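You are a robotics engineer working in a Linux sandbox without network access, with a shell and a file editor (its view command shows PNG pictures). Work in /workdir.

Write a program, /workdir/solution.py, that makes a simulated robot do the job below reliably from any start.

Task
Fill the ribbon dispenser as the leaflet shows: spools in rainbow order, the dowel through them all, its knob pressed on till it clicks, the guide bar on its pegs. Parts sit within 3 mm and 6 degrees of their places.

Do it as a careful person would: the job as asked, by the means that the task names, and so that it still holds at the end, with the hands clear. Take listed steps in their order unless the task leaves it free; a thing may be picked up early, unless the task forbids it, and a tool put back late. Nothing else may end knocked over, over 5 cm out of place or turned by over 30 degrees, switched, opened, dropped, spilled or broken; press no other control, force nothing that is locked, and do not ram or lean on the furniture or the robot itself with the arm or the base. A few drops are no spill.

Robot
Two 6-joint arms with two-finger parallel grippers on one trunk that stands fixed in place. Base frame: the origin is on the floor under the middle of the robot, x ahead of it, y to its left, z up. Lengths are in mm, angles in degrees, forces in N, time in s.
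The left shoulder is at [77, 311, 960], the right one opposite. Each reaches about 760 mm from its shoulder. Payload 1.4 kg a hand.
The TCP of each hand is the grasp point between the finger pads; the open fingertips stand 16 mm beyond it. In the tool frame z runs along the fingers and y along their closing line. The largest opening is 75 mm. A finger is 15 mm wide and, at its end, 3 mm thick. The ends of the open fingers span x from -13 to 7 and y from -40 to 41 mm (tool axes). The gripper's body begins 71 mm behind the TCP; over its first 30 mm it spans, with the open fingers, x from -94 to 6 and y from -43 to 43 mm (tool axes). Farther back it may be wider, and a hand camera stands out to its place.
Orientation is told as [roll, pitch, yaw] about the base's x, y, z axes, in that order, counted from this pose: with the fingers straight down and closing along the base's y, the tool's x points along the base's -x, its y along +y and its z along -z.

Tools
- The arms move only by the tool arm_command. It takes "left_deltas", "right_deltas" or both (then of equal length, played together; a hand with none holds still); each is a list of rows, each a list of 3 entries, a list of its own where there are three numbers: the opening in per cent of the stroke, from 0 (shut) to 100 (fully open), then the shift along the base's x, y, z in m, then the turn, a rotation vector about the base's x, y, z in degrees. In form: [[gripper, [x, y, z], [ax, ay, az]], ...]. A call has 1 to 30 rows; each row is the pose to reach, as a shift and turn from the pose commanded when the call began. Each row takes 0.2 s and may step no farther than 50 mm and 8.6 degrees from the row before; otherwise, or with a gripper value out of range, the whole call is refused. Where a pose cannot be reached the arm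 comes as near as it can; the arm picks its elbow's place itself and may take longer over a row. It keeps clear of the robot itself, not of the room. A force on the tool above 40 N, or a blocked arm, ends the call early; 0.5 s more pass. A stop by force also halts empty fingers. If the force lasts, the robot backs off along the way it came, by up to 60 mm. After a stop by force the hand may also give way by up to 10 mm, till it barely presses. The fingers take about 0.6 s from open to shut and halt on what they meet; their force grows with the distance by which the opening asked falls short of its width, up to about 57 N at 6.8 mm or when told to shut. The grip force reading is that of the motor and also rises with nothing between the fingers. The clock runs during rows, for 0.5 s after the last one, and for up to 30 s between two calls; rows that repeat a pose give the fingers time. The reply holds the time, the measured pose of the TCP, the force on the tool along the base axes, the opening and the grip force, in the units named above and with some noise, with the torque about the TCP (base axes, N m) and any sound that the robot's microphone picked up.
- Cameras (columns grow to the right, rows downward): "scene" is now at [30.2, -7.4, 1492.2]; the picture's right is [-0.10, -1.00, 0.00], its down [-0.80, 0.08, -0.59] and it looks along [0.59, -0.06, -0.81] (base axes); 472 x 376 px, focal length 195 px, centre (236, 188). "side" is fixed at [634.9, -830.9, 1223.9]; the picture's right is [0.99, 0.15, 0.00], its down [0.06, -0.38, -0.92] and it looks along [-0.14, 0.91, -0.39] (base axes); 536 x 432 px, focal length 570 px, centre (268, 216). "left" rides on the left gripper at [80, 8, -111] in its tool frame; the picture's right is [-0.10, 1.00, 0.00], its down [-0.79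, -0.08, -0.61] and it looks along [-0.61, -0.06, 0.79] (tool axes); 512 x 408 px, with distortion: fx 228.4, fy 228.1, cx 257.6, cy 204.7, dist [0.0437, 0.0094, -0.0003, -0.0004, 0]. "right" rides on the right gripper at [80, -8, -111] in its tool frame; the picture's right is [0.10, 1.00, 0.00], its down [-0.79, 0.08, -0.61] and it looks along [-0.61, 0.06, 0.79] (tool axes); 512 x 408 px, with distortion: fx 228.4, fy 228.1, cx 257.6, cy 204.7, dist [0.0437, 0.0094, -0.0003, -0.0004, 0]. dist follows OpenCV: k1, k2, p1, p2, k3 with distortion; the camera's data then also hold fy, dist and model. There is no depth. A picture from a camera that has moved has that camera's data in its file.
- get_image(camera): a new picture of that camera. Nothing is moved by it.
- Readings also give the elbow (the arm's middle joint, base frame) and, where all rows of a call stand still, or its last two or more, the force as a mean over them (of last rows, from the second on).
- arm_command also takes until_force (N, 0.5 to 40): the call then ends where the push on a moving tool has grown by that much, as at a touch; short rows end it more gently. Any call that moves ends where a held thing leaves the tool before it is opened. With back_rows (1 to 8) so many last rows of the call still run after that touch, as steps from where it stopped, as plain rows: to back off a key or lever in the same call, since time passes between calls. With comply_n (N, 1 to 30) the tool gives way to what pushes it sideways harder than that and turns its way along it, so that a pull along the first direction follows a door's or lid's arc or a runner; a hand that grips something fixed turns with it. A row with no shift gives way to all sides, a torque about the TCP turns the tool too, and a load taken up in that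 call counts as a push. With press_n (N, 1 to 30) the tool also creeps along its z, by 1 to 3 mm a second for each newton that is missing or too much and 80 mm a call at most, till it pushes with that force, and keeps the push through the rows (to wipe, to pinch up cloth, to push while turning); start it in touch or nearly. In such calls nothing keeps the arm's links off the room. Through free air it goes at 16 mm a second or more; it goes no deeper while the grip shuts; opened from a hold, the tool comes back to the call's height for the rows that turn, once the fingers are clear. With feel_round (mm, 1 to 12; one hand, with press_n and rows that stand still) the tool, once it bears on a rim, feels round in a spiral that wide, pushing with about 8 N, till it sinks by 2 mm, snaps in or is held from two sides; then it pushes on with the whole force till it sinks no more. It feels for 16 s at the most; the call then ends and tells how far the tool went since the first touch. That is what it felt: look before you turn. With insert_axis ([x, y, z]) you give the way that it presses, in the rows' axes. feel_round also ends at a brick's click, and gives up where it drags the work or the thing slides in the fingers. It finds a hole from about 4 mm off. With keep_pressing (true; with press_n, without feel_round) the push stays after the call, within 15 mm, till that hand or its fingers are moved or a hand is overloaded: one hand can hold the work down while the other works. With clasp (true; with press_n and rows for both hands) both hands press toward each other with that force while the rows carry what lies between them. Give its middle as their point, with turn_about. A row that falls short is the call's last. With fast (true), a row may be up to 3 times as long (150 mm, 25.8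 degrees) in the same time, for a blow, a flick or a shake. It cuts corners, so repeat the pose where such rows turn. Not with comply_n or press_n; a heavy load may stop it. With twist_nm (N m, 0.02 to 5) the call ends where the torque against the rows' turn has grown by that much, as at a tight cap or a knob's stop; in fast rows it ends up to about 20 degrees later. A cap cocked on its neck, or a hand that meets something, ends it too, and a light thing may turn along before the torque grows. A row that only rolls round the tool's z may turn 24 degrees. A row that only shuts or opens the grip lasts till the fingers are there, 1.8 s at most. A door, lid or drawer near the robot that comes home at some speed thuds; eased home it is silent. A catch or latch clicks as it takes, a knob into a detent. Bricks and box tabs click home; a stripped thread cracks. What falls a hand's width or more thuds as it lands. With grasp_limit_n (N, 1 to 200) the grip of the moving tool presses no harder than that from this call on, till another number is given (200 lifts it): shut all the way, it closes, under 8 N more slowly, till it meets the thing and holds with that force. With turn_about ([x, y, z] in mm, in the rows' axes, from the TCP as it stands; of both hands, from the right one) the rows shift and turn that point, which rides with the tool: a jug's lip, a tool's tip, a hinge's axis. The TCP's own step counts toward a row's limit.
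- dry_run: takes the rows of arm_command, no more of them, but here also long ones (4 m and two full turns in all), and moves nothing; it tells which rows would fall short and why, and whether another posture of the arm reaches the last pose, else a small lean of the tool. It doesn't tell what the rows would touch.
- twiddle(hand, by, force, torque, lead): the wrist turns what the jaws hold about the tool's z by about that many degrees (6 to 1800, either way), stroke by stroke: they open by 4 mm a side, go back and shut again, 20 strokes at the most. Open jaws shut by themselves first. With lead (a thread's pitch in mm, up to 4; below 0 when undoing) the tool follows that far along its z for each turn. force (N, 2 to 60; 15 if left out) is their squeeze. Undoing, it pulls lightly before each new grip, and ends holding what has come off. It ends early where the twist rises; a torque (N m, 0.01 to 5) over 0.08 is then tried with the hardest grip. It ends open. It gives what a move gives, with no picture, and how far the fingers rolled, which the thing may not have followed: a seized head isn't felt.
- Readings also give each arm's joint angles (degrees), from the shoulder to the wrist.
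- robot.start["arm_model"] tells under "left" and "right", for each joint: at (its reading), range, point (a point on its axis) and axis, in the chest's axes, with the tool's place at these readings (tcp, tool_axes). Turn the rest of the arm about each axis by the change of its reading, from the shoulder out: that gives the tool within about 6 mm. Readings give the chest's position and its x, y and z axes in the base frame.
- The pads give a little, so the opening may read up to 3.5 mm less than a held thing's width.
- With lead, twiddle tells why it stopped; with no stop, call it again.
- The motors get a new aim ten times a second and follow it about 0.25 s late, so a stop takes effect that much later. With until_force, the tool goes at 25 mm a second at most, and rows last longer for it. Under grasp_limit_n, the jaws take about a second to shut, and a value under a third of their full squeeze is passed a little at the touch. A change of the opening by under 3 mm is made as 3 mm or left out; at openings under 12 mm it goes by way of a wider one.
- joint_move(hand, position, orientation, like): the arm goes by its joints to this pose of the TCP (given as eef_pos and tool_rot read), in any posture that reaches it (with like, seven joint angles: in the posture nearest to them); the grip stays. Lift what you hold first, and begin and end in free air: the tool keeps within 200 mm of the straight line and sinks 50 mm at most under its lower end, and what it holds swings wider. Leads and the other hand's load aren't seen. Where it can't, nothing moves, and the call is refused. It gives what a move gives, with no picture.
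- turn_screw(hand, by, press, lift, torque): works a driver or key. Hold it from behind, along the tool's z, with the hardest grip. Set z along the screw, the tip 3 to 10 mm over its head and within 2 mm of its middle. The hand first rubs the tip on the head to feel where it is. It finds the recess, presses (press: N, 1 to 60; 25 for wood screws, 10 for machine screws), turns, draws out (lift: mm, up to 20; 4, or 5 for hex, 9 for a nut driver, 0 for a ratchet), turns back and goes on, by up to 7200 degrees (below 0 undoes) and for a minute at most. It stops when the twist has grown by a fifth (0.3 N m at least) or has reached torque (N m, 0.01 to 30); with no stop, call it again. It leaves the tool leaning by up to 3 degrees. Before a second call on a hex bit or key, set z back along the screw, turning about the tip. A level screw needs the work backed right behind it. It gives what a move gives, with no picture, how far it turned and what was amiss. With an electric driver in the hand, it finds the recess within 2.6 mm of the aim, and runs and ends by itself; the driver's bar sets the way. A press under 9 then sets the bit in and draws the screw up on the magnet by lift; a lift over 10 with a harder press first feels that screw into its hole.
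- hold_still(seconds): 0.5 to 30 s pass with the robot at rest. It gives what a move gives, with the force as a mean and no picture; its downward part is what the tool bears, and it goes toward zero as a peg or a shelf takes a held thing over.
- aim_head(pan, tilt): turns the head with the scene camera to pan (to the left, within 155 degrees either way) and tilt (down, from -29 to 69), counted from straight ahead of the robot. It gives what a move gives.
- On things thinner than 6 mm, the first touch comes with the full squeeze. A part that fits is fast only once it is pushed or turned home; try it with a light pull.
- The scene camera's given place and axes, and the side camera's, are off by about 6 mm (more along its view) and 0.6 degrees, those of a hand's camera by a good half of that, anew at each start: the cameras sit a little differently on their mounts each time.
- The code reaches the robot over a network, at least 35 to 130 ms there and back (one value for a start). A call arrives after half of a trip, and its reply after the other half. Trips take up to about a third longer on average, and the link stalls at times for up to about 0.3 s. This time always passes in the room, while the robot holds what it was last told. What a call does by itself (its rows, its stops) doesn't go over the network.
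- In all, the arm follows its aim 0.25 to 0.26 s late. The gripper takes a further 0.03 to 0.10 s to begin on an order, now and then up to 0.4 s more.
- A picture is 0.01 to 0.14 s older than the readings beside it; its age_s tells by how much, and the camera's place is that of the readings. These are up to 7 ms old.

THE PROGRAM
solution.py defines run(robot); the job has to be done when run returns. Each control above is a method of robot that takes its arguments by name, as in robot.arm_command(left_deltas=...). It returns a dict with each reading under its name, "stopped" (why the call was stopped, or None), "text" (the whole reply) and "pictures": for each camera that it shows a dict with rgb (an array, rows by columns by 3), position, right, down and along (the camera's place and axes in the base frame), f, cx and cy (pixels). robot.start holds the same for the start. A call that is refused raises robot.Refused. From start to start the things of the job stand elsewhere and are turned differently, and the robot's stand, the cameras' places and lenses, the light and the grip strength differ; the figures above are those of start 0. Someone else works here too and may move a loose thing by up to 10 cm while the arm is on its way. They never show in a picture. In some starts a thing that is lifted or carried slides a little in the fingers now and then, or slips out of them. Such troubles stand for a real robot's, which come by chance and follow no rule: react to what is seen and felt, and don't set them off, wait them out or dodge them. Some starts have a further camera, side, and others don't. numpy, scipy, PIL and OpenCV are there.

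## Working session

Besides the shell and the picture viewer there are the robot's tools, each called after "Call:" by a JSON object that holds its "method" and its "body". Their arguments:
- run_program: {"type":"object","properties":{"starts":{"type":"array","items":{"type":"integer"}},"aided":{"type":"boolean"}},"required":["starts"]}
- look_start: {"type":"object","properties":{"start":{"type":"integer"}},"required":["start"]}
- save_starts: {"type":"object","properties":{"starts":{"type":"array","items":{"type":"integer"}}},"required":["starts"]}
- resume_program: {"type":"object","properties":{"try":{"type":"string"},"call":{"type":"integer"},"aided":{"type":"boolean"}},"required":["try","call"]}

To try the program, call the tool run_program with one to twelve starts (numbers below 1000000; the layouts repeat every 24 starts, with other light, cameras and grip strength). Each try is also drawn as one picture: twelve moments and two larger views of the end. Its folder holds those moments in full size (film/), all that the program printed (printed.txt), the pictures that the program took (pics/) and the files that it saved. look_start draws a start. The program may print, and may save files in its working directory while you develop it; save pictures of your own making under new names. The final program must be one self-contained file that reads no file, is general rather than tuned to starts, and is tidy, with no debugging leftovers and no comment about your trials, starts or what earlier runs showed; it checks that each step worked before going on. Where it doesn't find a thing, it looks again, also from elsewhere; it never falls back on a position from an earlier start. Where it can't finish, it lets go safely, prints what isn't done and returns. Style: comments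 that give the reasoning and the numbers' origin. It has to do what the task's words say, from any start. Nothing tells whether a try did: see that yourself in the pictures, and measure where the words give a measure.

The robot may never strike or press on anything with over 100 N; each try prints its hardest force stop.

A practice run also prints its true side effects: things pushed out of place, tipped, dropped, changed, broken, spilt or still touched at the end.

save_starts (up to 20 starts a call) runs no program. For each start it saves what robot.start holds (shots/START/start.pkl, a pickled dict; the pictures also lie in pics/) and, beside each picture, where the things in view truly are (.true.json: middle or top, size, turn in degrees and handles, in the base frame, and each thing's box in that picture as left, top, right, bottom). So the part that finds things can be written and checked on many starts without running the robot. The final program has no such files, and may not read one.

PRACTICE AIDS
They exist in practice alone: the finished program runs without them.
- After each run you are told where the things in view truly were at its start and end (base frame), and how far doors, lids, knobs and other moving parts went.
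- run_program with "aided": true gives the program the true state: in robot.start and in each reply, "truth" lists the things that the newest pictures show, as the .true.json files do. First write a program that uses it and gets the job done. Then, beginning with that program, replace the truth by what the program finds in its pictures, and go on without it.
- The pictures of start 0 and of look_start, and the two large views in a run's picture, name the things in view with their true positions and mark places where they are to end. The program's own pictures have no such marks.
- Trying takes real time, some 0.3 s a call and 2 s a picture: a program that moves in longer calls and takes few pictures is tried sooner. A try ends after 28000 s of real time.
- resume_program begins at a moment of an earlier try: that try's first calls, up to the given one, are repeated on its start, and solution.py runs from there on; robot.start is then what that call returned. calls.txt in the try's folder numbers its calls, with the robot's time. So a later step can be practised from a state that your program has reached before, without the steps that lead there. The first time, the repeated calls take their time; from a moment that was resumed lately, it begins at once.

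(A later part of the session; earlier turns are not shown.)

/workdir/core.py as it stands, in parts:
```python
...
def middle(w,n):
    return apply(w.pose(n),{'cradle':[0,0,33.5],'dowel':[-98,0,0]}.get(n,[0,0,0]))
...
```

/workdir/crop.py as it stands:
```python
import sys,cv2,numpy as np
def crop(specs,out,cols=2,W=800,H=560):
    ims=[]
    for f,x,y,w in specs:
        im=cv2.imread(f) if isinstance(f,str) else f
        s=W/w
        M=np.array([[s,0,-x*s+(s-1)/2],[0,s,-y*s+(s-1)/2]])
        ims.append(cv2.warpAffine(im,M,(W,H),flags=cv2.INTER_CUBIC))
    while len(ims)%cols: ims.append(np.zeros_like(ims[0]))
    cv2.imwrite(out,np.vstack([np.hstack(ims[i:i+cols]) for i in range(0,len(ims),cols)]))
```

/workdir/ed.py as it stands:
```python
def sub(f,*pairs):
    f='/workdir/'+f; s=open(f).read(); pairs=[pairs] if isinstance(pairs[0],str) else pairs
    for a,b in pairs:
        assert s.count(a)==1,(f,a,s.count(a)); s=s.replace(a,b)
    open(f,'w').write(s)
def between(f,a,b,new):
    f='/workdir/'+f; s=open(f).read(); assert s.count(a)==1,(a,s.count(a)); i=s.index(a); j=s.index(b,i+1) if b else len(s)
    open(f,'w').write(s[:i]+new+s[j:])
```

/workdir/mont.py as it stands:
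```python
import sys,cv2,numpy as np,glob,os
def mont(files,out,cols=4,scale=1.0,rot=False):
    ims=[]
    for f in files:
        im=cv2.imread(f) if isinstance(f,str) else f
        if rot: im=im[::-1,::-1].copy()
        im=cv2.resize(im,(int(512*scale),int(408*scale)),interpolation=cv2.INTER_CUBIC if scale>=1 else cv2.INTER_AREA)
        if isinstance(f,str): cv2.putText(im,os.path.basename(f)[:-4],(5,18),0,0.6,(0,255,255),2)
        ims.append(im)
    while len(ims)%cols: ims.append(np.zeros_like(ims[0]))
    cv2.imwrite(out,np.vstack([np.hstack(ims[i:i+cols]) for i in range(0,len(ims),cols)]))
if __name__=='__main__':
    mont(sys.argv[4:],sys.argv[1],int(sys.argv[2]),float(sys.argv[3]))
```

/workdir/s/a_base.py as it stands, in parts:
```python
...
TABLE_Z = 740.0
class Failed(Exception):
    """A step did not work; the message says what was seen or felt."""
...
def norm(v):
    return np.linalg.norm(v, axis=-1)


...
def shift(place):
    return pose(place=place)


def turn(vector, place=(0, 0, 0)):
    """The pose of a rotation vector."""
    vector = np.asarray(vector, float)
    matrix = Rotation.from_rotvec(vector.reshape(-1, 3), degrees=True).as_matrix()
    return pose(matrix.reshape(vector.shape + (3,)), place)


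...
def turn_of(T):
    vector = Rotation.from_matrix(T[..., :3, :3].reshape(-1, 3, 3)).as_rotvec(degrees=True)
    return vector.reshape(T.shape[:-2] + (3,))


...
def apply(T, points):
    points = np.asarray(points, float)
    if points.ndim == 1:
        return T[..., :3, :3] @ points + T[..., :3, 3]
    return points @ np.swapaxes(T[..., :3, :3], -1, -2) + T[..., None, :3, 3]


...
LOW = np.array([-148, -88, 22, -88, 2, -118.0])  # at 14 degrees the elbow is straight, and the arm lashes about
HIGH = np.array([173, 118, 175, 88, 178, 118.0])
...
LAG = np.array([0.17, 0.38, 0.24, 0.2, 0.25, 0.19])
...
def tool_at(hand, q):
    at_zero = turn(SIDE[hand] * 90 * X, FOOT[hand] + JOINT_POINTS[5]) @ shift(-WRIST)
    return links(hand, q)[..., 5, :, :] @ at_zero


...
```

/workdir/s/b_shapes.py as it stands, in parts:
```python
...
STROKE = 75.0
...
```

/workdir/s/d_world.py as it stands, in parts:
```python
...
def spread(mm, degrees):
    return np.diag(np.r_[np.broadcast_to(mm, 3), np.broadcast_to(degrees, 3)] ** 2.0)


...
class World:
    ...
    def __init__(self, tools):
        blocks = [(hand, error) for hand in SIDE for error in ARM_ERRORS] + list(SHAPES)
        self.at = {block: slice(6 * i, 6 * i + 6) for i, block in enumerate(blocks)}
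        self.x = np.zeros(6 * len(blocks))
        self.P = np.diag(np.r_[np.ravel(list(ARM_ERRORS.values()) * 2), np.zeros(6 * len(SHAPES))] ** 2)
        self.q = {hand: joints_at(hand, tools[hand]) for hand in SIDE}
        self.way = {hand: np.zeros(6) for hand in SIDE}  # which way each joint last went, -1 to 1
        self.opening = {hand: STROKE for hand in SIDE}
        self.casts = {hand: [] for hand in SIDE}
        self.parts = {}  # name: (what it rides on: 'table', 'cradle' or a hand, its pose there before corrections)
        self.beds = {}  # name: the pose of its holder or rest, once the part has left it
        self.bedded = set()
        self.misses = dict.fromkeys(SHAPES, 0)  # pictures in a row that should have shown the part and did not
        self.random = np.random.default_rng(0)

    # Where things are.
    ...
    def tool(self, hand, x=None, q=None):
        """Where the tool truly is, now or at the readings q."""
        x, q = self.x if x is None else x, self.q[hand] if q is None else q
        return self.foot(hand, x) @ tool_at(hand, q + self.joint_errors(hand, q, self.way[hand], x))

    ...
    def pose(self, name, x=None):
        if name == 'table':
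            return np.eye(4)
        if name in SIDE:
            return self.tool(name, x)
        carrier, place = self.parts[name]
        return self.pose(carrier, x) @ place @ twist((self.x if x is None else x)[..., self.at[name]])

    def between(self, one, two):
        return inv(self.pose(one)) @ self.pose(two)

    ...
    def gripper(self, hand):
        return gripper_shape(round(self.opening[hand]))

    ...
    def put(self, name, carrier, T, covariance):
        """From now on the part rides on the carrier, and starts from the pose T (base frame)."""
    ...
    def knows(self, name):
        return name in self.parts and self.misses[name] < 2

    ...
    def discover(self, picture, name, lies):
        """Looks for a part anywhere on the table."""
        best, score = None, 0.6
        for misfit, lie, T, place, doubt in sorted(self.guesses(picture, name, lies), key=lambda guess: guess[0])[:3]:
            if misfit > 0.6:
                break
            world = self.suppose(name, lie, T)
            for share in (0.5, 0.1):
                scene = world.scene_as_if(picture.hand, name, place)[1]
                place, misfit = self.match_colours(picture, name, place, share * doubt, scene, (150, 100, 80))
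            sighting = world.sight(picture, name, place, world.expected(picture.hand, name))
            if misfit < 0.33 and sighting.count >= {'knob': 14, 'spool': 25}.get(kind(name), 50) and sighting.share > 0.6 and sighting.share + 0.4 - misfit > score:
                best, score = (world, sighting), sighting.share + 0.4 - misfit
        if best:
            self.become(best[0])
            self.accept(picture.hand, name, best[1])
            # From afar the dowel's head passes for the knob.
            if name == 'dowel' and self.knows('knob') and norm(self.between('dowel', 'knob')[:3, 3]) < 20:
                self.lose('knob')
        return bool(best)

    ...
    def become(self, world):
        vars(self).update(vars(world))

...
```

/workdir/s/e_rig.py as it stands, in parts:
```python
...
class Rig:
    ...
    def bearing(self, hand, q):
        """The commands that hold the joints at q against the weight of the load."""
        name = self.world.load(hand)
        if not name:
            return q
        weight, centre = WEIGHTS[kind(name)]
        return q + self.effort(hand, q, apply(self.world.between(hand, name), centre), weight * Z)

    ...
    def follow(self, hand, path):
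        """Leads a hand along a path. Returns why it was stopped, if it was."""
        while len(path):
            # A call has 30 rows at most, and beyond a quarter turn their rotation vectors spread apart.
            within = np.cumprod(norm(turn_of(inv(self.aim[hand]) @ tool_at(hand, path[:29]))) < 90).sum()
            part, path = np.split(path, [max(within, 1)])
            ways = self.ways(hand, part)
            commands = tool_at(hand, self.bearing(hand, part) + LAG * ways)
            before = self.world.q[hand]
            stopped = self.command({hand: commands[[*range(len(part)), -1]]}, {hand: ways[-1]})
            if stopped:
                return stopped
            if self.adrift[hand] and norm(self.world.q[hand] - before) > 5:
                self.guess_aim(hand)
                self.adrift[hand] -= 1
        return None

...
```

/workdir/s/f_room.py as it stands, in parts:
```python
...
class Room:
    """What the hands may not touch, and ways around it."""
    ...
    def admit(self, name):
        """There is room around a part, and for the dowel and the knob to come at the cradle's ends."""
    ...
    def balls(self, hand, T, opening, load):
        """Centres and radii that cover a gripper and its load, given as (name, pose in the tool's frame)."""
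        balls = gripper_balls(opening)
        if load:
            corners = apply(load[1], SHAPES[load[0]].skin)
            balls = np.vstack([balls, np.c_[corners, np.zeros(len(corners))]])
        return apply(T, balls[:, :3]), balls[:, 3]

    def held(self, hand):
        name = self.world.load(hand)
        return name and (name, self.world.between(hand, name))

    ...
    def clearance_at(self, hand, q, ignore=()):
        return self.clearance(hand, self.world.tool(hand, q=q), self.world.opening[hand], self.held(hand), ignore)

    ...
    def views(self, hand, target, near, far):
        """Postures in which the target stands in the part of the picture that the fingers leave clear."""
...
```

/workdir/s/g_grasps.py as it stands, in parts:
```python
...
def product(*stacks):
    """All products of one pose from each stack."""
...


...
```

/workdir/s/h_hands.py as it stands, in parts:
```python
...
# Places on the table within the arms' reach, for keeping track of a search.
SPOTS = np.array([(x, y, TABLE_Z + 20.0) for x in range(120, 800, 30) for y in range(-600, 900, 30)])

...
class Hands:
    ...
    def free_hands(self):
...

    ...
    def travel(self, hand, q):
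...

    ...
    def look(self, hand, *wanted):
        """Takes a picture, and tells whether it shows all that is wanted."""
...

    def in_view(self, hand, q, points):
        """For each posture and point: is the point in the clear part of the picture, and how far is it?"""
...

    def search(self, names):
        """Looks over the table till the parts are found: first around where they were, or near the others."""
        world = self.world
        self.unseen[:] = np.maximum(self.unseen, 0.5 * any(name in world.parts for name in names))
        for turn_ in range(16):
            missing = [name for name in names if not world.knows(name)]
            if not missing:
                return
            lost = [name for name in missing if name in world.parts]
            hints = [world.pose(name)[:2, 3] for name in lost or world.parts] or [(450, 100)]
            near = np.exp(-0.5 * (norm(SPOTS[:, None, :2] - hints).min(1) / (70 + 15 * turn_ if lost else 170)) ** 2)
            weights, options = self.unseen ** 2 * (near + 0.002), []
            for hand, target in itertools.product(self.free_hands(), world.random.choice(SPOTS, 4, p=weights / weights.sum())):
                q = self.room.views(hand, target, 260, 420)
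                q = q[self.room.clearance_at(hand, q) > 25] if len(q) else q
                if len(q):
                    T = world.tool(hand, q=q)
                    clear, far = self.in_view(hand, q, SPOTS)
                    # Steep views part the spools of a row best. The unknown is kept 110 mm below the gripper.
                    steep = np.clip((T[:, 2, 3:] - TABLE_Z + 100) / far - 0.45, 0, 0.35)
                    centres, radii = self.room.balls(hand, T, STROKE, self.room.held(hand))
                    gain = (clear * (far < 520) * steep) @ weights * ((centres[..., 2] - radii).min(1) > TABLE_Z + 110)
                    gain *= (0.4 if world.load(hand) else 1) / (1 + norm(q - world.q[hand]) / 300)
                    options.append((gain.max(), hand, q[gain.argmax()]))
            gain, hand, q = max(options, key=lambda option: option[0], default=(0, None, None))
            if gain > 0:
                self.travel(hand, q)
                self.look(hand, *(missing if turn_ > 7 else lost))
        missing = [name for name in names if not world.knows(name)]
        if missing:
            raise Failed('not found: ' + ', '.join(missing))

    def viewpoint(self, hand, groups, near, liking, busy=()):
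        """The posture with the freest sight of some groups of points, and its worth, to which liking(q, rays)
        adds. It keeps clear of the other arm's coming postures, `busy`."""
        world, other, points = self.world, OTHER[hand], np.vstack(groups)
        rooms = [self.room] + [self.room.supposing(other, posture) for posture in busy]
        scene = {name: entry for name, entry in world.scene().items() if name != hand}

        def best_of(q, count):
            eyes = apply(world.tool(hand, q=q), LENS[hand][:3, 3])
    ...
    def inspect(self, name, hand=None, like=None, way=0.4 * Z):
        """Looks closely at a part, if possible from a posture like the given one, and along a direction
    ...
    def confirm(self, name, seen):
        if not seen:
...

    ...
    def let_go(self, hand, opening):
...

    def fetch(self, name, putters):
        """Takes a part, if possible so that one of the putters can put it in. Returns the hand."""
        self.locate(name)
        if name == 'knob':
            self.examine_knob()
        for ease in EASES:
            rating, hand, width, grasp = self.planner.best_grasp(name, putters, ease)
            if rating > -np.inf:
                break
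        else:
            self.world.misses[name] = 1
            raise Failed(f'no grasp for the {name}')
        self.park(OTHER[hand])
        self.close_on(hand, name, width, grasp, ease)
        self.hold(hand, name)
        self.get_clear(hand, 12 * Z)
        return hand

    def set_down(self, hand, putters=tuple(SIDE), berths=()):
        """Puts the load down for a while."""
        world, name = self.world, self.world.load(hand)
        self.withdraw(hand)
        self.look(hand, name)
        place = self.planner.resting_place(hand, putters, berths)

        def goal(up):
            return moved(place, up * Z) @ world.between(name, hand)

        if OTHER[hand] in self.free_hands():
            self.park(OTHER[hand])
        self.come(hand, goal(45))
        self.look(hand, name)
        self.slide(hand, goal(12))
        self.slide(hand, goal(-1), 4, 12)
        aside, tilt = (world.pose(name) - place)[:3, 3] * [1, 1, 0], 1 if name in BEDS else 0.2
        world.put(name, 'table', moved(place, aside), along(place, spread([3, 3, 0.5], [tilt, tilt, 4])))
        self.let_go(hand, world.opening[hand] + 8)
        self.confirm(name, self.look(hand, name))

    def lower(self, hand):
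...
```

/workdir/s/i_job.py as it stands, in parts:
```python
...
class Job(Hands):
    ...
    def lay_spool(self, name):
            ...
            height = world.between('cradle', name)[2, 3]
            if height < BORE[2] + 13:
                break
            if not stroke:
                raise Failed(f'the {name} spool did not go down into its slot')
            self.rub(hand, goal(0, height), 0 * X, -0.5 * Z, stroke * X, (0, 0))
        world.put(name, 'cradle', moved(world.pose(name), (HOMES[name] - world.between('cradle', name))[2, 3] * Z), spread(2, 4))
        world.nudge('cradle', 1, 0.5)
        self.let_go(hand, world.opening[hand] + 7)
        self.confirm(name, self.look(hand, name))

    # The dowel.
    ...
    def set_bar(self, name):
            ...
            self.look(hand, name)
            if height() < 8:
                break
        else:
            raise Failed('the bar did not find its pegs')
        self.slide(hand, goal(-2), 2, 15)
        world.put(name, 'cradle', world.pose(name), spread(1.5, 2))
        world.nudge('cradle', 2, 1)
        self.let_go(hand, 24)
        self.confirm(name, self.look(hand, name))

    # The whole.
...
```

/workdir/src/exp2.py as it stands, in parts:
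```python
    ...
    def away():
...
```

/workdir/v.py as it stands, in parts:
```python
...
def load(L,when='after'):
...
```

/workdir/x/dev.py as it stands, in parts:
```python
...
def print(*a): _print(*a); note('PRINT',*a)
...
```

View /workdir/pics/g2.png

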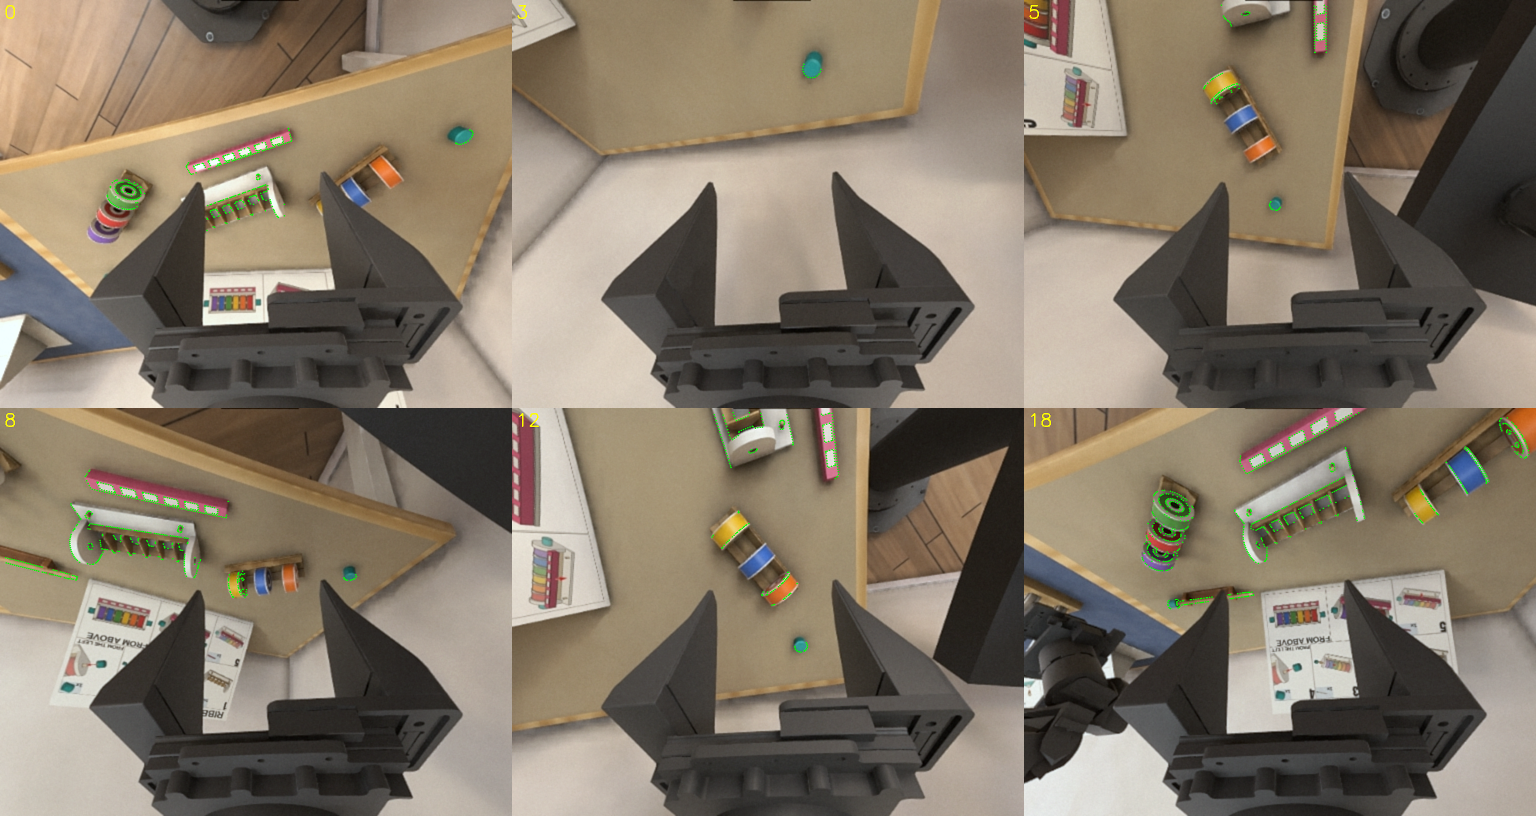

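View /workdir/pics/g.png

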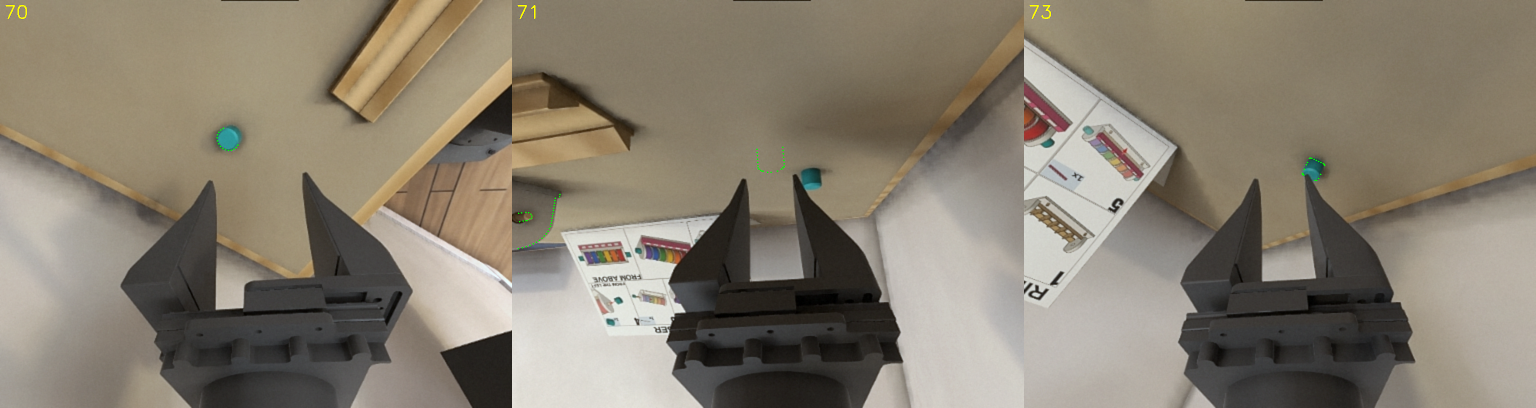

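```bash
cd /workdir && export OMP_NUM_THREADS=1; sed -n 112,186p s/a_base.py; cat > /tmp/q.py <<'E'
from v import *
for run,n in(('021_start75',184),):
    M=pickle.load(open(f'runs/{run}/moves.pkl','rb')); L=pickle.load(open(f'runs/{run}/log.pkl','rb'))
    for m in M:
        if m['n'] in(n+1,) : print(m['n'],m['hand'],m['path'][:7].round(1),m['path'][-1].round(1),m['q'].round(1))
    for k,nm,kw,r in L:
        if k in(n-1,n,n+1): print(k,r['left_joint angles'])
E
python3 - < /tmp/q.py; grep -a "out of reach" runs/02[01]*/log.txt runs/019*/log.txt | cut -c1-220
```

```text
FOOT = {hand: np.array([60, 300 * side, 960]) for hand, side in SIDE.items()}
JOINT_POINTS = np.array([[0, 0, 0], [20, 0, 0], [20, 0, 264], [-40, 0, 509], [-40, 0, 583], [-40, 0, 583.0]])
WRIST = np.array([-44, 0, -166.3])  # where the last two axes meet, in the tool frame
LOW = np.array([-148, -88, 22, -88, 2, -118.0])  # at 14 degrees the elbow is straight, and the arm lashes about
HIGH = np.array([173, 118, 175, 88, 178, 118.0])
FINGERS_DOWN = pose(np.diag([-1.0, 1.0, -1.0]))
# The hand cameras' given places and axes (right, down, along), in the tool frame.
LENS = {hand: turn(5.6 * side * Z, [80.3, 8 * side, -111.1]) @ turn(-37.75 * Y) @ turn(90 * Z) for hand, side in SIDE.items()}
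# Friction holds each joint so many degrees behind its command (measured by moving to and fro).
LAG = np.array([0.17, 0.38, 0.24, 0.2, 0.25, 0.19])
# A joint's torque for each degree that it is held off its command (N m), from the readings under a push.
STIFFNESS = np.radians([80, 80, 80, 10, 10, 10])


def joint_axes(hand):
    return np.array([-SIDE[hand] * Z, Y, Y, Y, -SIDE[hand] * X, Y])


def links(hand, q):
    """How far each of the six links has moved from its place at zero."""
    steps = turn(q[..., None] * joint_axes(hand))
    points = FOOT[hand] + JOINT_POINTS
    steps[..., :3, 3] = points - (steps[..., :3, :3] @ points[..., None])[..., 0]
    return np.stack(list(itertools.accumulate(np.moveaxis(steps, -3, 0), np.matmul)), -3)


def tool_at(hand, q):
    at_zero = turn(SIDE[hand] * 90 * X, FOOT[hand] + JOINT_POINTS[5]) @ shift(-WRIST)
    return links(hand, q)[..., 5, :, :] @ at_zero


def joint_places(hand, moves):
    return (moves[..., :3, :3] @ (FOOT[hand] + JOINT_POINTS)[..., None])[..., 0] + moves[..., :3, 3]


def joints_at(hand, T):
    """The joint angles for a pose, elbow up. Beyond its reach the elbow falls below its range."""
    side, x, z = SIDE[hand], T[..., :3, 0], T[..., :3, 2]
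    wrist = apply(T, WRIST) - FOOT[hand]
    out = unit(wrist * [1, 1, 0])
    pitch = np.arctan2((z * out).sum(-1), z[..., 2]) % (2 * np.pi)
    far, high = (wrist * out).sum(-1) - 20 - 74 * np.sin(pitch), wrist[..., 2] - 74 * np.cos(pitch)
    upper, fore, crook, span = 264.0, np.hypot(245, 60), np.arctan2(60, 245), np.hypot(far, high)
    elbow = np.arccos(np.clip((span ** 2 - upper ** 2 - fore ** 2) / (2 * upper * fore), -1, 1))
    shoulder = np.arctan2(far, high) - np.arctan2(fore * np.sin(elbow), upper + fore * np.cos(elbow))
    unrolled = out * np.cos(pitch)[..., None] - Z * np.sin(pitch)[..., None]
    q = np.degrees(np.stack([
        -side * np.arctan2(out[..., 1], out[..., 0]), shoulder, elbow + crook, pitch - shoulder - elbow - crook,
        np.arccos(np.clip(-side * (z * np.cross(Z, out)).sum(-1), -1, 1)),
        -side * np.arctan2((np.cross(unrolled, x) * z).sum(-1), (unrolled * x).sum(-1))], -1))
    q[..., 2] -= np.maximum(span - upper - fore, 0)
    return q


def leeway(q):
    """Degrees to the nearest joint limit. The elbow's count less: near the stretch they are worth
    little reach. The wrist's last two axes fall in line at the ends of the fifth joint's range."""
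    return (np.minimum(q - LOW, HIGH - q) * [1, 1, 0.3, 1, 0.5, 1]).min(-1)


def torques(hand, moves, point, force):
    """The torque on each joint (N m) of a force at a point."""
    axes = (moves[..., :3, :3] @ joint_axes(hand)[..., None])[..., 0]
    return (np.cross(point[..., None, :] - joint_places(hand, moves), force / 1000) * axes).sum(-1)


def joint_loads(hand, q):
    """Gravity's torque on each joint, from rough masses at the elbow, the wrist and the gripper."""
    moves = links(hand, q)
    places = joint_places(hand, moves)
    gripper = apply(moves[..., 5, :, :], FOOT[hand] + JOINT_POINTS[5] + [9, -66 * SIDE[hand], 0])
    return sum(torques(hand, moves, place, -9.81 * kg * Z) * (np.arange(6) < joints)
               for place, kg, joints in ((places[..., 2, :], 1.3, 2), (places[..., 3, :], 1.15, 3), (gripper, 0.9, 6)))


185 left [[ -9.3  -9.5 105.8  86.6  89.3 -10.5]
 [ -8.9  -6.8 106.2  87.6  88.3 -12.4]
 [ -6.7  -3.7 105.   88.2  90.5 -14.4]
 [ -2.9  -1.5 103.4  88.2  94.8 -15.6]
 [  0.8   0.7 101.8  88.2  99.  -16.8]
 [  4.5   2.9 100.2  88.2 103.3 -18. ]
 [  8.2   5.1  98.6  88.2 107.5 -19.2]] [ 31.3  23.7  93.6  87.9 134.3 -34.3] [ -6.8  -3.7 105.4  87.7  90.3 -14.3]
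183 [-9.3, -11.3, 0.0, 105.4, 85.9, 90.0, -9.4]
184 [-6.7, -3.8, 0.0, 105.4, 87.7, 90.4, -14.2]
185 [-6.7, -3.7, 0.0, 105.4, 87.7, 90.4, -14.2]
runs/020_start59/log.txt: 17    62s   REPLY ["left hand out of reach, approached as far as the arm can: row 8 (row 8: the arm would meet the robot's body; short by 18.0 mm and 5.0 degrees)"]
runs/020_start64/log.txt:320   766s   REPLY ['right hand out of reach, approached as far as the arm can: row 21 (row 21: joint 4 at its end (1 is at the shoulder); short by 4.0 mm and 0.0 degrees)']
runs/021_start75/log.txt:184   431s   REPLY ['left hand out of reach, approached as far as the arm can: row 4 (row 4: joint 4 at its end (1 is at the shoulder); short by 9.0 mm and 7.0 degrees)']
runs/019_start25/log.txt:164   402s   REPLY ['right hand out of reach, approached as far as the arm can: row 4 (row 4: the arm would meet the other arm; short by 11.0 mm and 0.0 degrees)']
runs/019_start25/log.txt:166   412s   REPLY ['right hand out of reach, approached as far as the arm can: row 22 (row 22: joint 4 at its end (1 is at the shoulder); short by 5.0 mm and 0.0 degrees)']
runs/019_start25/log.txt:270   634s   REPLY ['left hand out of reach, approached as far as the arm can: row 3 (row 3: the arm would meet the other arm; short by 2.0 mm and 3.0 degrees)']
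runs/019_start35/log.txt:192   488s   REPLY ['right hand out of reach, approached as far as the arm can: row 13 (row 13: the arm would meet the other arm; short by 25.0 mm and 5.0 degrees)']
runs/019_start35/log.txt:298   765s   REPLY ['right hand out of reach, approached as far as the arm can: row 2 (row 2: joint 4 at its end (1 is at the shoulder); short by 4.0 mm and 1.0 degrees)']
runs/019_start43/log.txt: 13    61s   REPLY ['right hand out of reach, approached as far as the arm can: row 5 (row 5: the arm would meet the other arm; short by 36.0 mm and 7.0 degrees)']
runs/019_start43/log.txt: 15    65s   REPLY ['left hand out of reach, approached as far as the arm can: row 1 (row 1: the arm would meet the other arm; short by 11.0 mm and 0.0 degrees)']
runs/019_start43/log.txt: 17    68s   REPLY ['left hand out of reach, approached as far as the arm can: row 1 (row 1: the arm would meet the other arm; short by 15.0 mm and 1.0 degrees)']
runs/019_start43/log.txt: 19    70s   REPLY ['right hand out of reach, approached as far as the arm can: row 1 (row 1: the arm would meet the other arm; short by 14.0 mm and 1.0 degrees)']
```

```bash
cd /workdir && export OMP_NUM_THREADS=1; cat > /tmp/e.py <<'E'
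from ed import *
sub('s/e_rig.py',"""            commands = tool_at(hand, self.bearing(hand, part) + LAG * ways)
""","""            commands = tool_at(hand, np.clip(self.bearing(hand, part) + LAG * ways, LOW + 0.3, HIGH - 0.3))
""")
sub('s/d_world.py',
("""        self.random = np.random.default_rng(0)
""","""        self.glimpses = {}  # name: where something like the part showed, too small or too hidden to be sure of
        self.random = np.random.default_rng(0)
"""),
("""            if misfit > 0.6:
                break
""","""            if misfit > 0.6:
                break
            self.glimpses.setdefault(name, T[:3, 3])
"""),
("""            self.become(best[0])
""","""            self.become(best[0])
            del self.glimpses[name]
"""))
between('s/h_hands.py',"    def search(self","    def viewpoint(",'''    def search(self, names):
        """Looks over the table till the parts are found: first around where they were, or near the others.
        Every second look follows up a glimpse, if there is one, from nearer by."""
        world = self.world
        self.unseen[:] = np.maximum(self.unseen, 0.5 * any(name in world.parts for name in names))

        def around(places, mm):
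            return np.exp(-0.5 * (norm(SPOTS[:, None, :2] - np.array(places)[:, :2]).min(1) / mm) ** 2)

        for looks in range(16):
            missing = [name for name in names if not world.knows(name)]
            if not missing:
                return
            lost = [name for name in missing if name in world.parts]
            glimpses = [world.glimpses.pop(name) for name in missing if name in world.glimpses and looks % 2]
            if glimpses:
                self.survey(around(glimpses, 25) + 1e-9, 240, 320, missing if looks > 7 else lost)
            else:
                hints = [world.pose(name)[:3, 3] for name in lost or world.parts] or [(450, 100)]
                weights = self.unseen ** 2 * (around(hints, 70 + 15 * looks if lost else 170) + 0.002)
                self.survey(weights, 260, 420, missing if looks > 7 else lost)
        missing = [name for name in names if not world.knows(name)]
        if missing:
            raise Failed('not found: ' + ', '.join(missing))

    def survey(self, weights, near, far, wanted):
        """Takes the picture that shows most of the weighted spots from so many mm away."""
        world, options = self.world, []
        for hand, target in itertools.product(self.free_hands(), world.random.choice(SPOTS, 4, p=weights / weights.sum())):
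            q = self.room.views(hand, target, near, far)
            q = q[self.room.clearance_at(hand, q) > 25] if len(q) else q
            if len(q):
                T = world.tool(hand, q=q)
                clear, distance = self.in_view(hand, q, SPOTS)
                # Steep views part the spools of a row best. The unknown is kept 110 mm below the gripper.
                steep = np.clip((T[:, 2, 3:] - TABLE_Z + 100) / distance - 0.45, 0, 0.35)
                centres, radii = self.room.balls(hand, T, STROKE, self.room.held(hand))
                gain = (clear * (distance < 1.25 * far) * steep) @ weights * ((centres[..., 2] - radii).min(1) > TABLE_Z + 110)
                gain *= (0.4 if world.load(hand) else 1) / (1 + norm(q - world.q[hand]) / 300)
                options.append((gain.max(), hand, q[gain.argmax()]))
        gain, hand, q = max(options, key=lambda option: option[0], default=(0, None, None))
        if gain > 0:
            self.travel(hand, q)
            self.look(hand, *wanted)

''')
sub('s/h_hands.py',
("for x in range(120, 800, 30) for y in range(-600, 900, 30)])","for x in range(0, 800, 30) for y in range(-600, 900, 30) if x > 170 or abs(y) > 450])"),
("""        self.let_go(hand, world.opening[hand] + 8)
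        self.confirm(name, self.look(hand, name))
""","""        self.release(hand, name, 8)
"""),
("""    def fetch(self""","""    def release(self, hand, name, wider):
        \"\"\"Lets a part go by opening so many mm, and makes sure that it is there: from elsewhere if it is hidden.\"\"\"
        self.let_go(hand, self.world.opening[hand] + wider)
        self.confirm(name, self.look(hand, name) or self.inspect(name))

    def fetch(self"""))
sub('s/i_job.py',
("""        self.let_go(hand, world.opening[hand] + 7)
        self.confirm(name, self.look(hand, name))
""","""        self.release(hand, name, 7)
"""),
("""        self.let_go(hand, 24)
        self.confirm(name, self.look(hand, name))
""","""        self.release(hand, name, 9)
"""))
E
python3 - < /tmp/e.py; sed -n '/def become/,/def study/p' s/d_world.py; cat s/c_picture.py; sed -n 1,111p s/a_base.py
```

```text
    def become(self, world):
        vars(self).update(vars(world))

    def fit_fingers(self, picture):
        """The outline of the open fingers tells how the camera sits on the hand."""
        a, b = FINGER_OUTLINE[:-1], FINGER_OUTLINE[1:]
        points = np.vstack([a + (b - a) * t for t in (0.2, 0.5, 0.8)]) + self.opening[picture.hand] / 2 * Y
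        points, directions = np.vstack([points, points * [1, -1, 1]]), np.tile(unit(b - a), (3, 1))
        directions = np.vstack([directions, directions * [-1, 1, -1]])
        place, J = self.in_camera(picture.hand, picture.hand)
        prior = place, J @ self.P @ J.T + spread(0.3, 0.2)
        for reach in (10, 6, 3, 2):
            uv, normal = picture.across(apply(place, points), directions @ place[:3, :3].T)
            offset, found = picture.finger_edges(uv, normal, reach)
            place, information, pull, offs = self.fit(picture, place, prior, points[found], (uv + offset[:, None] * normal)[found],
                                                      normal[found], reach / 3, np.zeros((found.sum(), 1)))
        if (np.abs(offs) < 0.9).sum() > 0.75 * len(points):
            # The outline's own errors are the same in every picture, so each counts for little.
            self.x, self.P, _ = self.learn(picture.hand, picture.hand, Sighting(place, information / 4, pull / 4, 1, len(offs)))
            return True
        return False

    def develop(self, picture):
        """Marks what the gripper hides, and takes the camera's colour cast from its black."""
        hand, uv = picture.hand, picture.grid(3)
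        lens = self.lens(hand)
        seen = cast(lens[:3, 3] + 2000 * Z, picture.rays(uv) @ lens[:3, :3].T, {hand: (self.gripper(hand), shift(2000 * Z))})[2]
        gripper = (seen == hand).reshape(uv.shape[:2]).astype(np.uint8)
        inner, outer = (change(gripper, np.ones((size, size))).repeat(3, 0).repeat(3, 1)[:picture.size[1], :picture.size[0]] > 0
                        for change, size in ((cv2.erode, 3), (cv2.dilate, 9)))
        black = np.median(picture.rgb[inner], 0) + 0.5
        self.casts[hand].append(black / black.mean())
        picture.balance(GRIPPER_TINT / np.mean(self.casts[hand], 0), black.mean(), inner, outer)

    def study(self, picture, wanted=()):
# ------------------------------------------------------------------------------------- pictures

GRIPPER_TINT = np.array([1.06, 1, 0.935])  # the colours are balanced so that the gripper's black has this tint


def chroma(rgb):
    total = rgb.sum(-1) + 12
    red, green, blue = np.moveaxis(rgb, -1, 0)
    return np.stack([(red - blue) / total, (2 * green - red - blue) / total], -1)


def unlike(seen, expected, room=0):
    """Below 1 where a chroma may be the expected one. Shade and gloss pale a colour, but hardly turn its hue."""
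    colour, off = expected - CHROMA[PAINT['black']], seen - expected
    paler = (off * unit(colour)).sum(-1) ** 2
    hue = (off ** 2).sum(-1) - paler
    return paler / (0.042 + 0.33 * norm(colour) + room) ** 2 + hue / (0.042 + 0.09 * norm(colour) + room) ** 2


def sample(image, uv):
    """The image between its pixels. The points are folded into rows, as remap takes no long ones."""
    flat = np.asarray(uv, np.float32).reshape(-1, 2)
    rows = np.vstack([flat, np.zeros((256 - len(flat) % 256, 2), np.float32)]).reshape(-1, 256, 2)
    values = cv2.remap(image, rows, None, cv2.INTER_LINEAR, borderMode=cv2.BORDER_REPLICATE)
    return values.reshape(-1, *image.shape[2:])[:len(flat)].reshape(*uv.shape[:-1], *image.shape[2:])


def steepest(profiles):
    """Where in each row of colours, sampled every half pixel, the change is, counted from its middle."""
    way = unit(profiles[:, -3:].mean(1) - profiles[:, :3].mean(1))
    weight = np.maximum((np.diff(profiles, axis=1) * way[:, None]).sum(-1), 0) ** 2 * [0.3, 0.7, 1, 1, 1, 1, 0.7, 0.3]
    return (weight * (np.arange(8) - 3.5) / 2).sum(1) / (weight.sum(1) + 1e-9)


class Picture:
    """A hand camera's picture. Points and rays are in the camera's frame."""

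    def __init__(self, hand, data):
        self.hand, self.rgb = hand, data['rgb'].astype(np.float32)
        self.size = np.array(self.rgb.shape[1::-1])
        # The given centre counts from the first pixel's corner, OpenCV from its middle.
        self.matrix = np.array([[data['f'], 0, data['cx'] - 0.5], [0, data.get('fy', data['f']), data['cy'] - 0.5], [0, 0, 1]])
        self.dist = np.array(data.get('dist', np.zeros(5)), float)
        self.chroma = self.light = self.blind = None

    def project(self, points):
        x, y = np.moveaxis(np.clip(points[..., :2] / np.maximum(points[..., 2:], 1), -3, 3), -1, 0)
        k1, k2, p1, p2, k3 = self.dist
        r2 = x * x + y * y
        grow = 1 + r2 * (k1 + r2 * (k2 + r2 * k3))
        bent = np.stack([x * grow + 2 * p1 * x * y + p2 * (r2 + 2 * x * x), y * grow + p1 * (r2 + 2 * y * y) + 2 * p2 * x * y], -1)
        return bent * np.diag(self.matrix)[:2] + self.matrix[:2, 2]

    def rays(self, uv):
        xy = cv2.undistortPoints(np.array(uv, float).reshape(-1, 1, 2), self.matrix, self.dist).reshape(-1, 2)
        return unit(np.c_[xy, np.ones(len(xy))])

    def grid(self, pitch, low=(0, 0), high=(np.inf, np.inf)):
        spans = [np.arange(a, b, pitch) for a, b in zip(np.maximum(low, 0), np.minimum(high, self.size))]
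        return np.stack(np.meshgrid(*spans), -1)

    def balance(self, gains, black, inner, outer):
        """Sets the colours, and the brightness in units of the gripper's. Blind are the picture's frame, the
        gripper's model (inner), and whatever is black near it (outer), each with its blurred edge."""
        self.rgb *= gains
        soft = cv2.GaussianBlur(self.rgb, (0, 0), 0.7)
        self.chroma, self.light = chroma(soft), soft.mean(-1) / np.float32(black)
        black = outer & (self.light < 1.6) & (norm(self.chroma - CHROMA[PAINT['black']]) < 0.05)
        blind = inner | cv2.morphologyEx(black.astype(np.uint8), cv2.MORPH_OPEN, np.ones((5, 5)))
        blind[:2] = blind[-2:] = blind[:, :2] = blind[:, -2:] = 1
        self.blind = cv2.dilate(blind, np.ones((5, 5))).astype(np.float32)

    def sees(self, points):
        return (sample(self.blind, self.project(points)) == 0) & (points[..., 2] > 40)

    def across(self, points, directions):
        """The pixels of edge points, and the unit vectors across the edges there."""
        uv = self.project(points)
        along = unit(self.project(points + 0.1 * directions) - uv)
        return uv, np.c_[along[:, 1], -along[:, 0]]

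    def profiles(self, uv, normal, reach):
        steps = np.arange(-reach - 2, reach + 2.01, 0.5)
        line, along = uv[:, None] + steps[:, None] * normal[:, None], normal[:, None, ::-1] * [1, -1]
        return steps[4:-4], np.mean([sample(self.rgb, line + aside * along) for aside in (-0.8, 0, 0.8)], 0)

    def best_edges(self, offsets, profiles, score, reach):
        """The best score in each row, with a liking for the near ones; and whether it is an edge at all."""
        best = (np.minimum(score, 1 + 0.1 * score) * np.exp(-0.5 * (offsets / (reach + 0.5)) ** 2)).argmax(1)
        rows = np.arange(len(best))
        found = (score[rows, best] > 0.25) & (best > 0) & (best < len(offsets) - 1)
        return offsets[best] + steepest(profiles[rows[:, None], best[:, None] + np.arange(9)]), found

    def paint_edges(self, uv, normal, before, after, reach):
        """How far along each normal the one paint gives way to the other.

        The search goes by chroma, so that shadows' edges don't count; only holes are told by darkness."""
        offsets, rgb = self.profiles(uv, normal, reach)
        seen = np.concatenate([chroma(rgb), 0.12 * np.log(rgb.mean(-1, keepdims=True) + 10)], -1)
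        change = np.c_[CHROMA[after] - CHROMA[before], 0.07 * (1.0 * (before == PAINT['hole']) - (after == PAINT['hole']))]
        size = norm(change)[:, None]
        score = ((seen[:, 6:-2] - seen[:, 2:-6]) * change[:, None]).sum(-1) / size ** 2
        for paint, near, far in ((before, seen[:, 1:-7], seen[:, :-8]), (after, seen[:, 7:-1], seen[:, 8:])):
            score *= np.exp(-0.35 * unlike((near + far)[..., :2] / 2, CHROMA[paint, None], 0.15 * size))
        return self.best_edges(offsets, rgb, score, reach)

    def finger_edges(self, uv, normal, reach):
        """How far along each normal the black of a finger ends."""
        offsets, rgb = self.profiles(uv, normal, reach)
        light = np.log(rgb.mean(-1) + 8)
        even = np.abs(light[:, 1:-7] - light[:, :1]) < 0.3
        return self.best_edges(offsets, rgb, 1.5 * (light[:, 6:-2] - light[:, 2:-6]) * even, reach)

    def misfit(self, uv, expected, room):
        """0 where a pixel has the expected chroma, up to 1 where it has not, and a half where it can't tell."""
        seen, hidden = np.split(sample(np.dstack([self.chroma, self.blind]), uv), [2], -1)
        return np.where(hidden[..., 0] > 0, 0.5, np.minimum(unlike(seen, expected, room), 1))

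    def blobs(self, paint):
        """The middle pixel and the area of each patch of a paint."""
        mask = (unlike(self.chroma, CHROMA[PAINT[paint]]) < (0.7 if paint == 'white' else 1.2)) & (self.blind == 0)
        mask &= self.light > (1.7 if paint == 'white' else 0.5)
        mask = cv2.morphologyEx(mask.astype(np.uint8), cv2.MORPH_OPEN, np.ones((2, 2)))
        mask = cv2.morphologyEx(mask, cv2.MORPH_CLOSE, np.ones((7, 7)))
        _, _, stats, middles = cv2.connectedComponentsWithStats(mask)
        return middles[1:], stats[1:, cv2.CC_STAT_AREA]


"""Fill the ribbon dispenser: six spools, the dowel, its knob and the guide bar.

The arms' readings are off by millimetres and degrees, while the fits are about a millimetre wide.
So the program matches solid models of the parts to the hand cameras' pictures, and one Kalman
filter holds the places of the parts together with the errors of both arms. Every move is planned
in that filter's frame, and every step is looked at before the next begins.

Lengths are in mm and angles in degrees; a pose is a 4 x 4 matrix, and most functions take stacks.
"""
import contextlib
import copy
import functools
import itertools

import cv2
import numpy as np
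from scipy.linalg import expm, logm
from scipy.spatial import ConvexHull
from scipy.spatial.transform import Rotation

X, Y, Z = np.eye(3)
TABLE_Z = 740.0


class Failed(Exception):
    """A step did not work; the message says what was seen or felt."""


# ---------------------------------------------------------------------------------------- poses

def norm(v):
    return np.linalg.norm(v, axis=-1)


def unit(v):
    return np.asarray(v, float) / (norm(v)[..., None] + 1e-12)


def pose(rotation=np.eye(3), place=(0, 0, 0)):
    place = np.asarray(place, float)
    T = np.zeros(np.broadcast_shapes(rotation.shape[:-2], place.shape[:-1]) + (4, 4))
    T[..., :3, :3], T[..., :3, 3], T[..., 3, 3] = rotation, place, 1
    return T


def shift(place):
    return pose(place=place)


def turn(vector, place=(0, 0, 0)):
    """The pose of a rotation vector."""
    vector = np.asarray(vector, float)
    matrix = Rotation.from_rotvec(vector.reshape(-1, 3), degrees=True).as_matrix()
    return pose(matrix.reshape(vector.shape + (3,)), place)


def turns(axis, angles):
    return turn(np.multiply.outer(np.asarray(angles, float), axis))


def turn_of(T):
    vector = Rotation.from_matrix(T[..., :3, :3].reshape(-1, 3, 3)).as_rotvec(degrees=True)
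    return vector.reshape(T.shape[:-2] + (3,))


def twist(six):
    """The pose of six numbers: a shift and a rotation vector."""
    return turn(six[..., 3:], six[..., :3])


def twist_of(T):
    return np.concatenate([T[..., :3, 3], turn_of(T)], -1)


def inv(T):
    back = np.swapaxes(T[..., :3, :3], -1, -2)
    return pose(back, -(back @ T[..., :3, 3:])[..., 0])


def apply(T, points):
    points = np.asarray(points, float)
    if points.ndim == 1:
        return T[..., :3, :3] @ points + T[..., :3, 3]
    return points @ np.swapaxes(T[..., :3, :3], -1, -2) + T[..., None, :3, 3]


def moved(T, by):
    """T shifted along the axes of the frame that it is given in."""
    return shift(by) @ T


def line(start, end, count):
    """Poses on the straight way from one pose to another."""
    return start @ twist(np.linspace(0, 1, count)[:, None] * twist_of(inv(start) @ end))


def arc(start, end, count):
    """Poses on the way from one pose to another about a fixed pivot."""
    motion = logm(inv(start) @ end).real
    return start @ np.array([expm(share * motion) for share in np.linspace(0, 1, count)])


def angle(a, b):
    return np.degrees(np.arccos(np.clip((unit(a) * unit(b)).sum(-1), -1, 1)))


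# ----------------------------------------------------------------------------------------- arms
# The chain of robot.start["arm_model"] with all joints at zero, without its idle third joint.

SIDE = {'left': 1.0, 'right': -1.0}
OTHER = {'left': 'right', 'right': 'left'}
```

```bash
cd /workdir && export OMP_NUM_THREADS=1; cat >> core.py <<'E'
_layout_world=layout_world
def stand(i,j):
    """the rigid motion that lays layout i's things over layout j's"""
    P=[np.array([middle(w,n)[:2] for n in('cradle','red','blue','dowel','bar','knob')]) for w in(_layout_world(i)[0],_layout_world(j)[0])]
    W=np.array([2,2,2,1,1,.3]); m=[W@p/W.sum() for p in P]; a,b=(p-c for p,c in zip(P,m))
    th=np.degrees(np.arctan2((W*(a[:,0]*b[:,1]-a[:,1]*b[:,0])).sum(),(W*(a*b).sum(1)).sum()))
    return shift([*m[1],0])@turn(th*Z)@shift([*-m[0],0])
def layout_world(s):
    if s<100: return _layout_world(s)
    i,j=s//100%100-1,s%100; w,_=_layout_world(j); v,_=_layout_world(i); M=stand(i,j); bedded=set(w.bedded)
    for n in v.parts: w.put(n,'table',M@v.pose(n),spread(.5,.5))
    w.bedded=bedded; room=Room(w)
    for n in w.parts: room.admit(n)
    return w,room
E
cat > /tmp/q.py <<'E'
from core import *
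for i in range(24):
    M=stand(i,0); w,_=layout_world(i); r=pickle.load(open(f'shots/{i}/start.pkl','rb'))
    print(i,'stand %4.0f'%turn_of(M)[2],M[:2,3].round(0),*['%s%5.0f%5.0f%5.0f'%(n[:3],*apply(M,middle(w,n))[:2],(turn_of(M@w.pose(n))[2]+180)%360-180 if n!='knob' else 0) for n in('cradle','red','blue','dowel','bar','knob')],np.round(r['left_eef_pos']),r['chest position'][2])
E
python3 - < /tmp/q.py
```

```text
0 stand    0 [0. 0.] cra  554   48 -107 red  529 -202  104 blu  478  255   90 dow  710  -91  -95 bar  456   40  -76 kno  599  302    0 [260. 466. 962.] 960.0
1 stand    1 [  42. -130.] cra  538   62  -85 red  534 -202  113 blu  477  266   86 dow  717 -119  -73 bar  464   -2  -84 kno  633  367    0 [ 308.  245. 1020.] 959.9
2 stand  -50 [26. 84.] cra  538   32  -80 red  545 -224   74 blu  475  343   70 dow  697 -122  -87 bar  468  -66  -93 kno  629  425    0 [ 70. 662. 955.] 960.1
3 stand    3 [  5. -48.] cra  537   76  -70 red  544 -204  103 blu  442  272  102 dow  738 -186  -64 bar  471   49  -81 kno  711  307    0 [ 297.  150. 1015.] 960.0
4 stand  -50 [-27. 138.] cra  534   48  -94 red  563 -234  109 blu  464  321  122 dow  696 -149  -77 bar  456   38  -86 kno  643  276    0 [310. 371. 963.] 960.2
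5 stand   -1 [ 33. -50.] cra  557   81  -64 red  544 -227  125 blu  469  280   91 dow  692 -134  -69 bar  462   39  -59 kno  583  231    0 [346. 191. 963.] 960.0
6 stand  -45 [ -7. 106.] cra  546   61  -69 red  557 -198  131 blu  485  275   65 dow  692 -138  -79 bar  417   10  -60 kno  607  314    0 [267. 289. 963.] 959.8
7 stand  -43 [ -4. 101.] cra  549   54 -101 red  541 -217   97 blu  478  277   90 dow  731 -131  -68 bar  424   47  -79 kno  589  330    0 [273. 322. 963.] 960.1
8 stand   -4 [ 2. 50.] cra  573   54  -90 red  515 -169   78 blu  482  235  126 dow  734 -137  -75 bar  475   79  -62 kno  388  199    0 [ 289.  166. 1024.] 960.0
9 stand   -7 [-10.  40.] cra  560   70  -68 red  513 -222  100 blu  491  271   79 dow  725 -130  -67 bar  490   10  -58 kno  416  413    0 [300. 147. 964.] 959.9
10 stand   -1 [-0. 11.] cra  553   27  -64 red  524 -173   89 blu  468  251  122 dow  748 -130  -72 bar  453   55  -81 kno  587  360    0 [259. 464. 963.] 960.2
11 stand   -5 [ 21. -48.] cra  550   59  -93 red  525 -213   62 blu  465  266  109 dow  739 -145  -70 bar  471   41  -89 kno  592  412    0 [342. 198. 964.] 959.8
12 stand   -9 [67. 63.] cra  556   90  -82 red  550 -240  113 blu  509  309  114 dow  646 -139  -84 bar  464  -68  115 kno  431  436    0 [299. 150. 964.] 960.1
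13 stand   -5 [11. 53.] cra  553   62  -87 red  530 -190  113 blu  480  259   93 dow  693 -137  -58 bar  484  -12  -98 kno  548  427    0 [265. 463. 962.] 960.1
14 stand    1 [ 57. -17.] cra  567   58  -56 red  528 -206  111 blu  453  296  105 dow  740 -169  -83 bar  459   19  -49 kno  574  319    0 [303. 141. 964.] 960.1
15 stand   -4 [  9. -17.] cra  544   84  -57 red  528 -215   89 blu  463  288  133 dow  731 -182  -65 bar  507    2  -47 kno  531  360    0 [ 298.  150. 1026.] 960.0
16 stand  -45 [11. 15.] cra  564   33  -65 red  531 -192  129 blu  444  300  123 dow  743 -177  -53 bar  481   60  -73 kno  551  251    0 [ 246.  344. 1006.] 960.1
17 stand  -36 [-20. -25.] cra  535   66  -58 red  543 -192  109 blu  497  261  129 dow  707 -138  -55 bar  455    5  -56 kno  519  350    0 [ 273.  325. 1004.] 960.0
18 stand  -46 [-59.  28.] cra  567   39  -72 red  556 -235   88 blu  450  294  134 dow  710 -158  -80 bar  437  145  -53 kno  582  193    0 [ 279.  324. 1024.] 960.0
19 stand   -7 [ 29. -34.] cra  573   39  -96 red  531 -210  119 blu  476  299   76 dow  708 -132  -70 bar  475   59  -96 kno  412  193    0 [ 284.  176. 1012.] 960.0
20 stand    2 [ 60. -46.] cra  538   40  -68 red  543 -180  140 blu  500  263  135 dow  748 -183  -85 bar  433   58  -71 kno  414  405    0 [298. 149. 964.] 959.9
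21 stand    1 [  8. -42.] cra  544   48  -88 red  547 -200  113 blu  478  305   68 dow  696 -139  -66 bar  482   14  -82 kno  508  197    0 [339. 203. 963.] 959.8
22 stand   -6 [ 47. -34.] cra  543   40 -100 red  556 -250   91 blu  460  310   85 dow  693 -129  -58 bar  454   62  -87 kno  668  358    0 [308. 245. 964.] 960.0
23 stand  -44 [-12.  62.] cra  528   65  -87 red  539 -208   82 blu  467  290  101 dow  750 -153  -77 bar  459   17  -93 kno  631  278    0 [304. 383. 997.] 959.9
```

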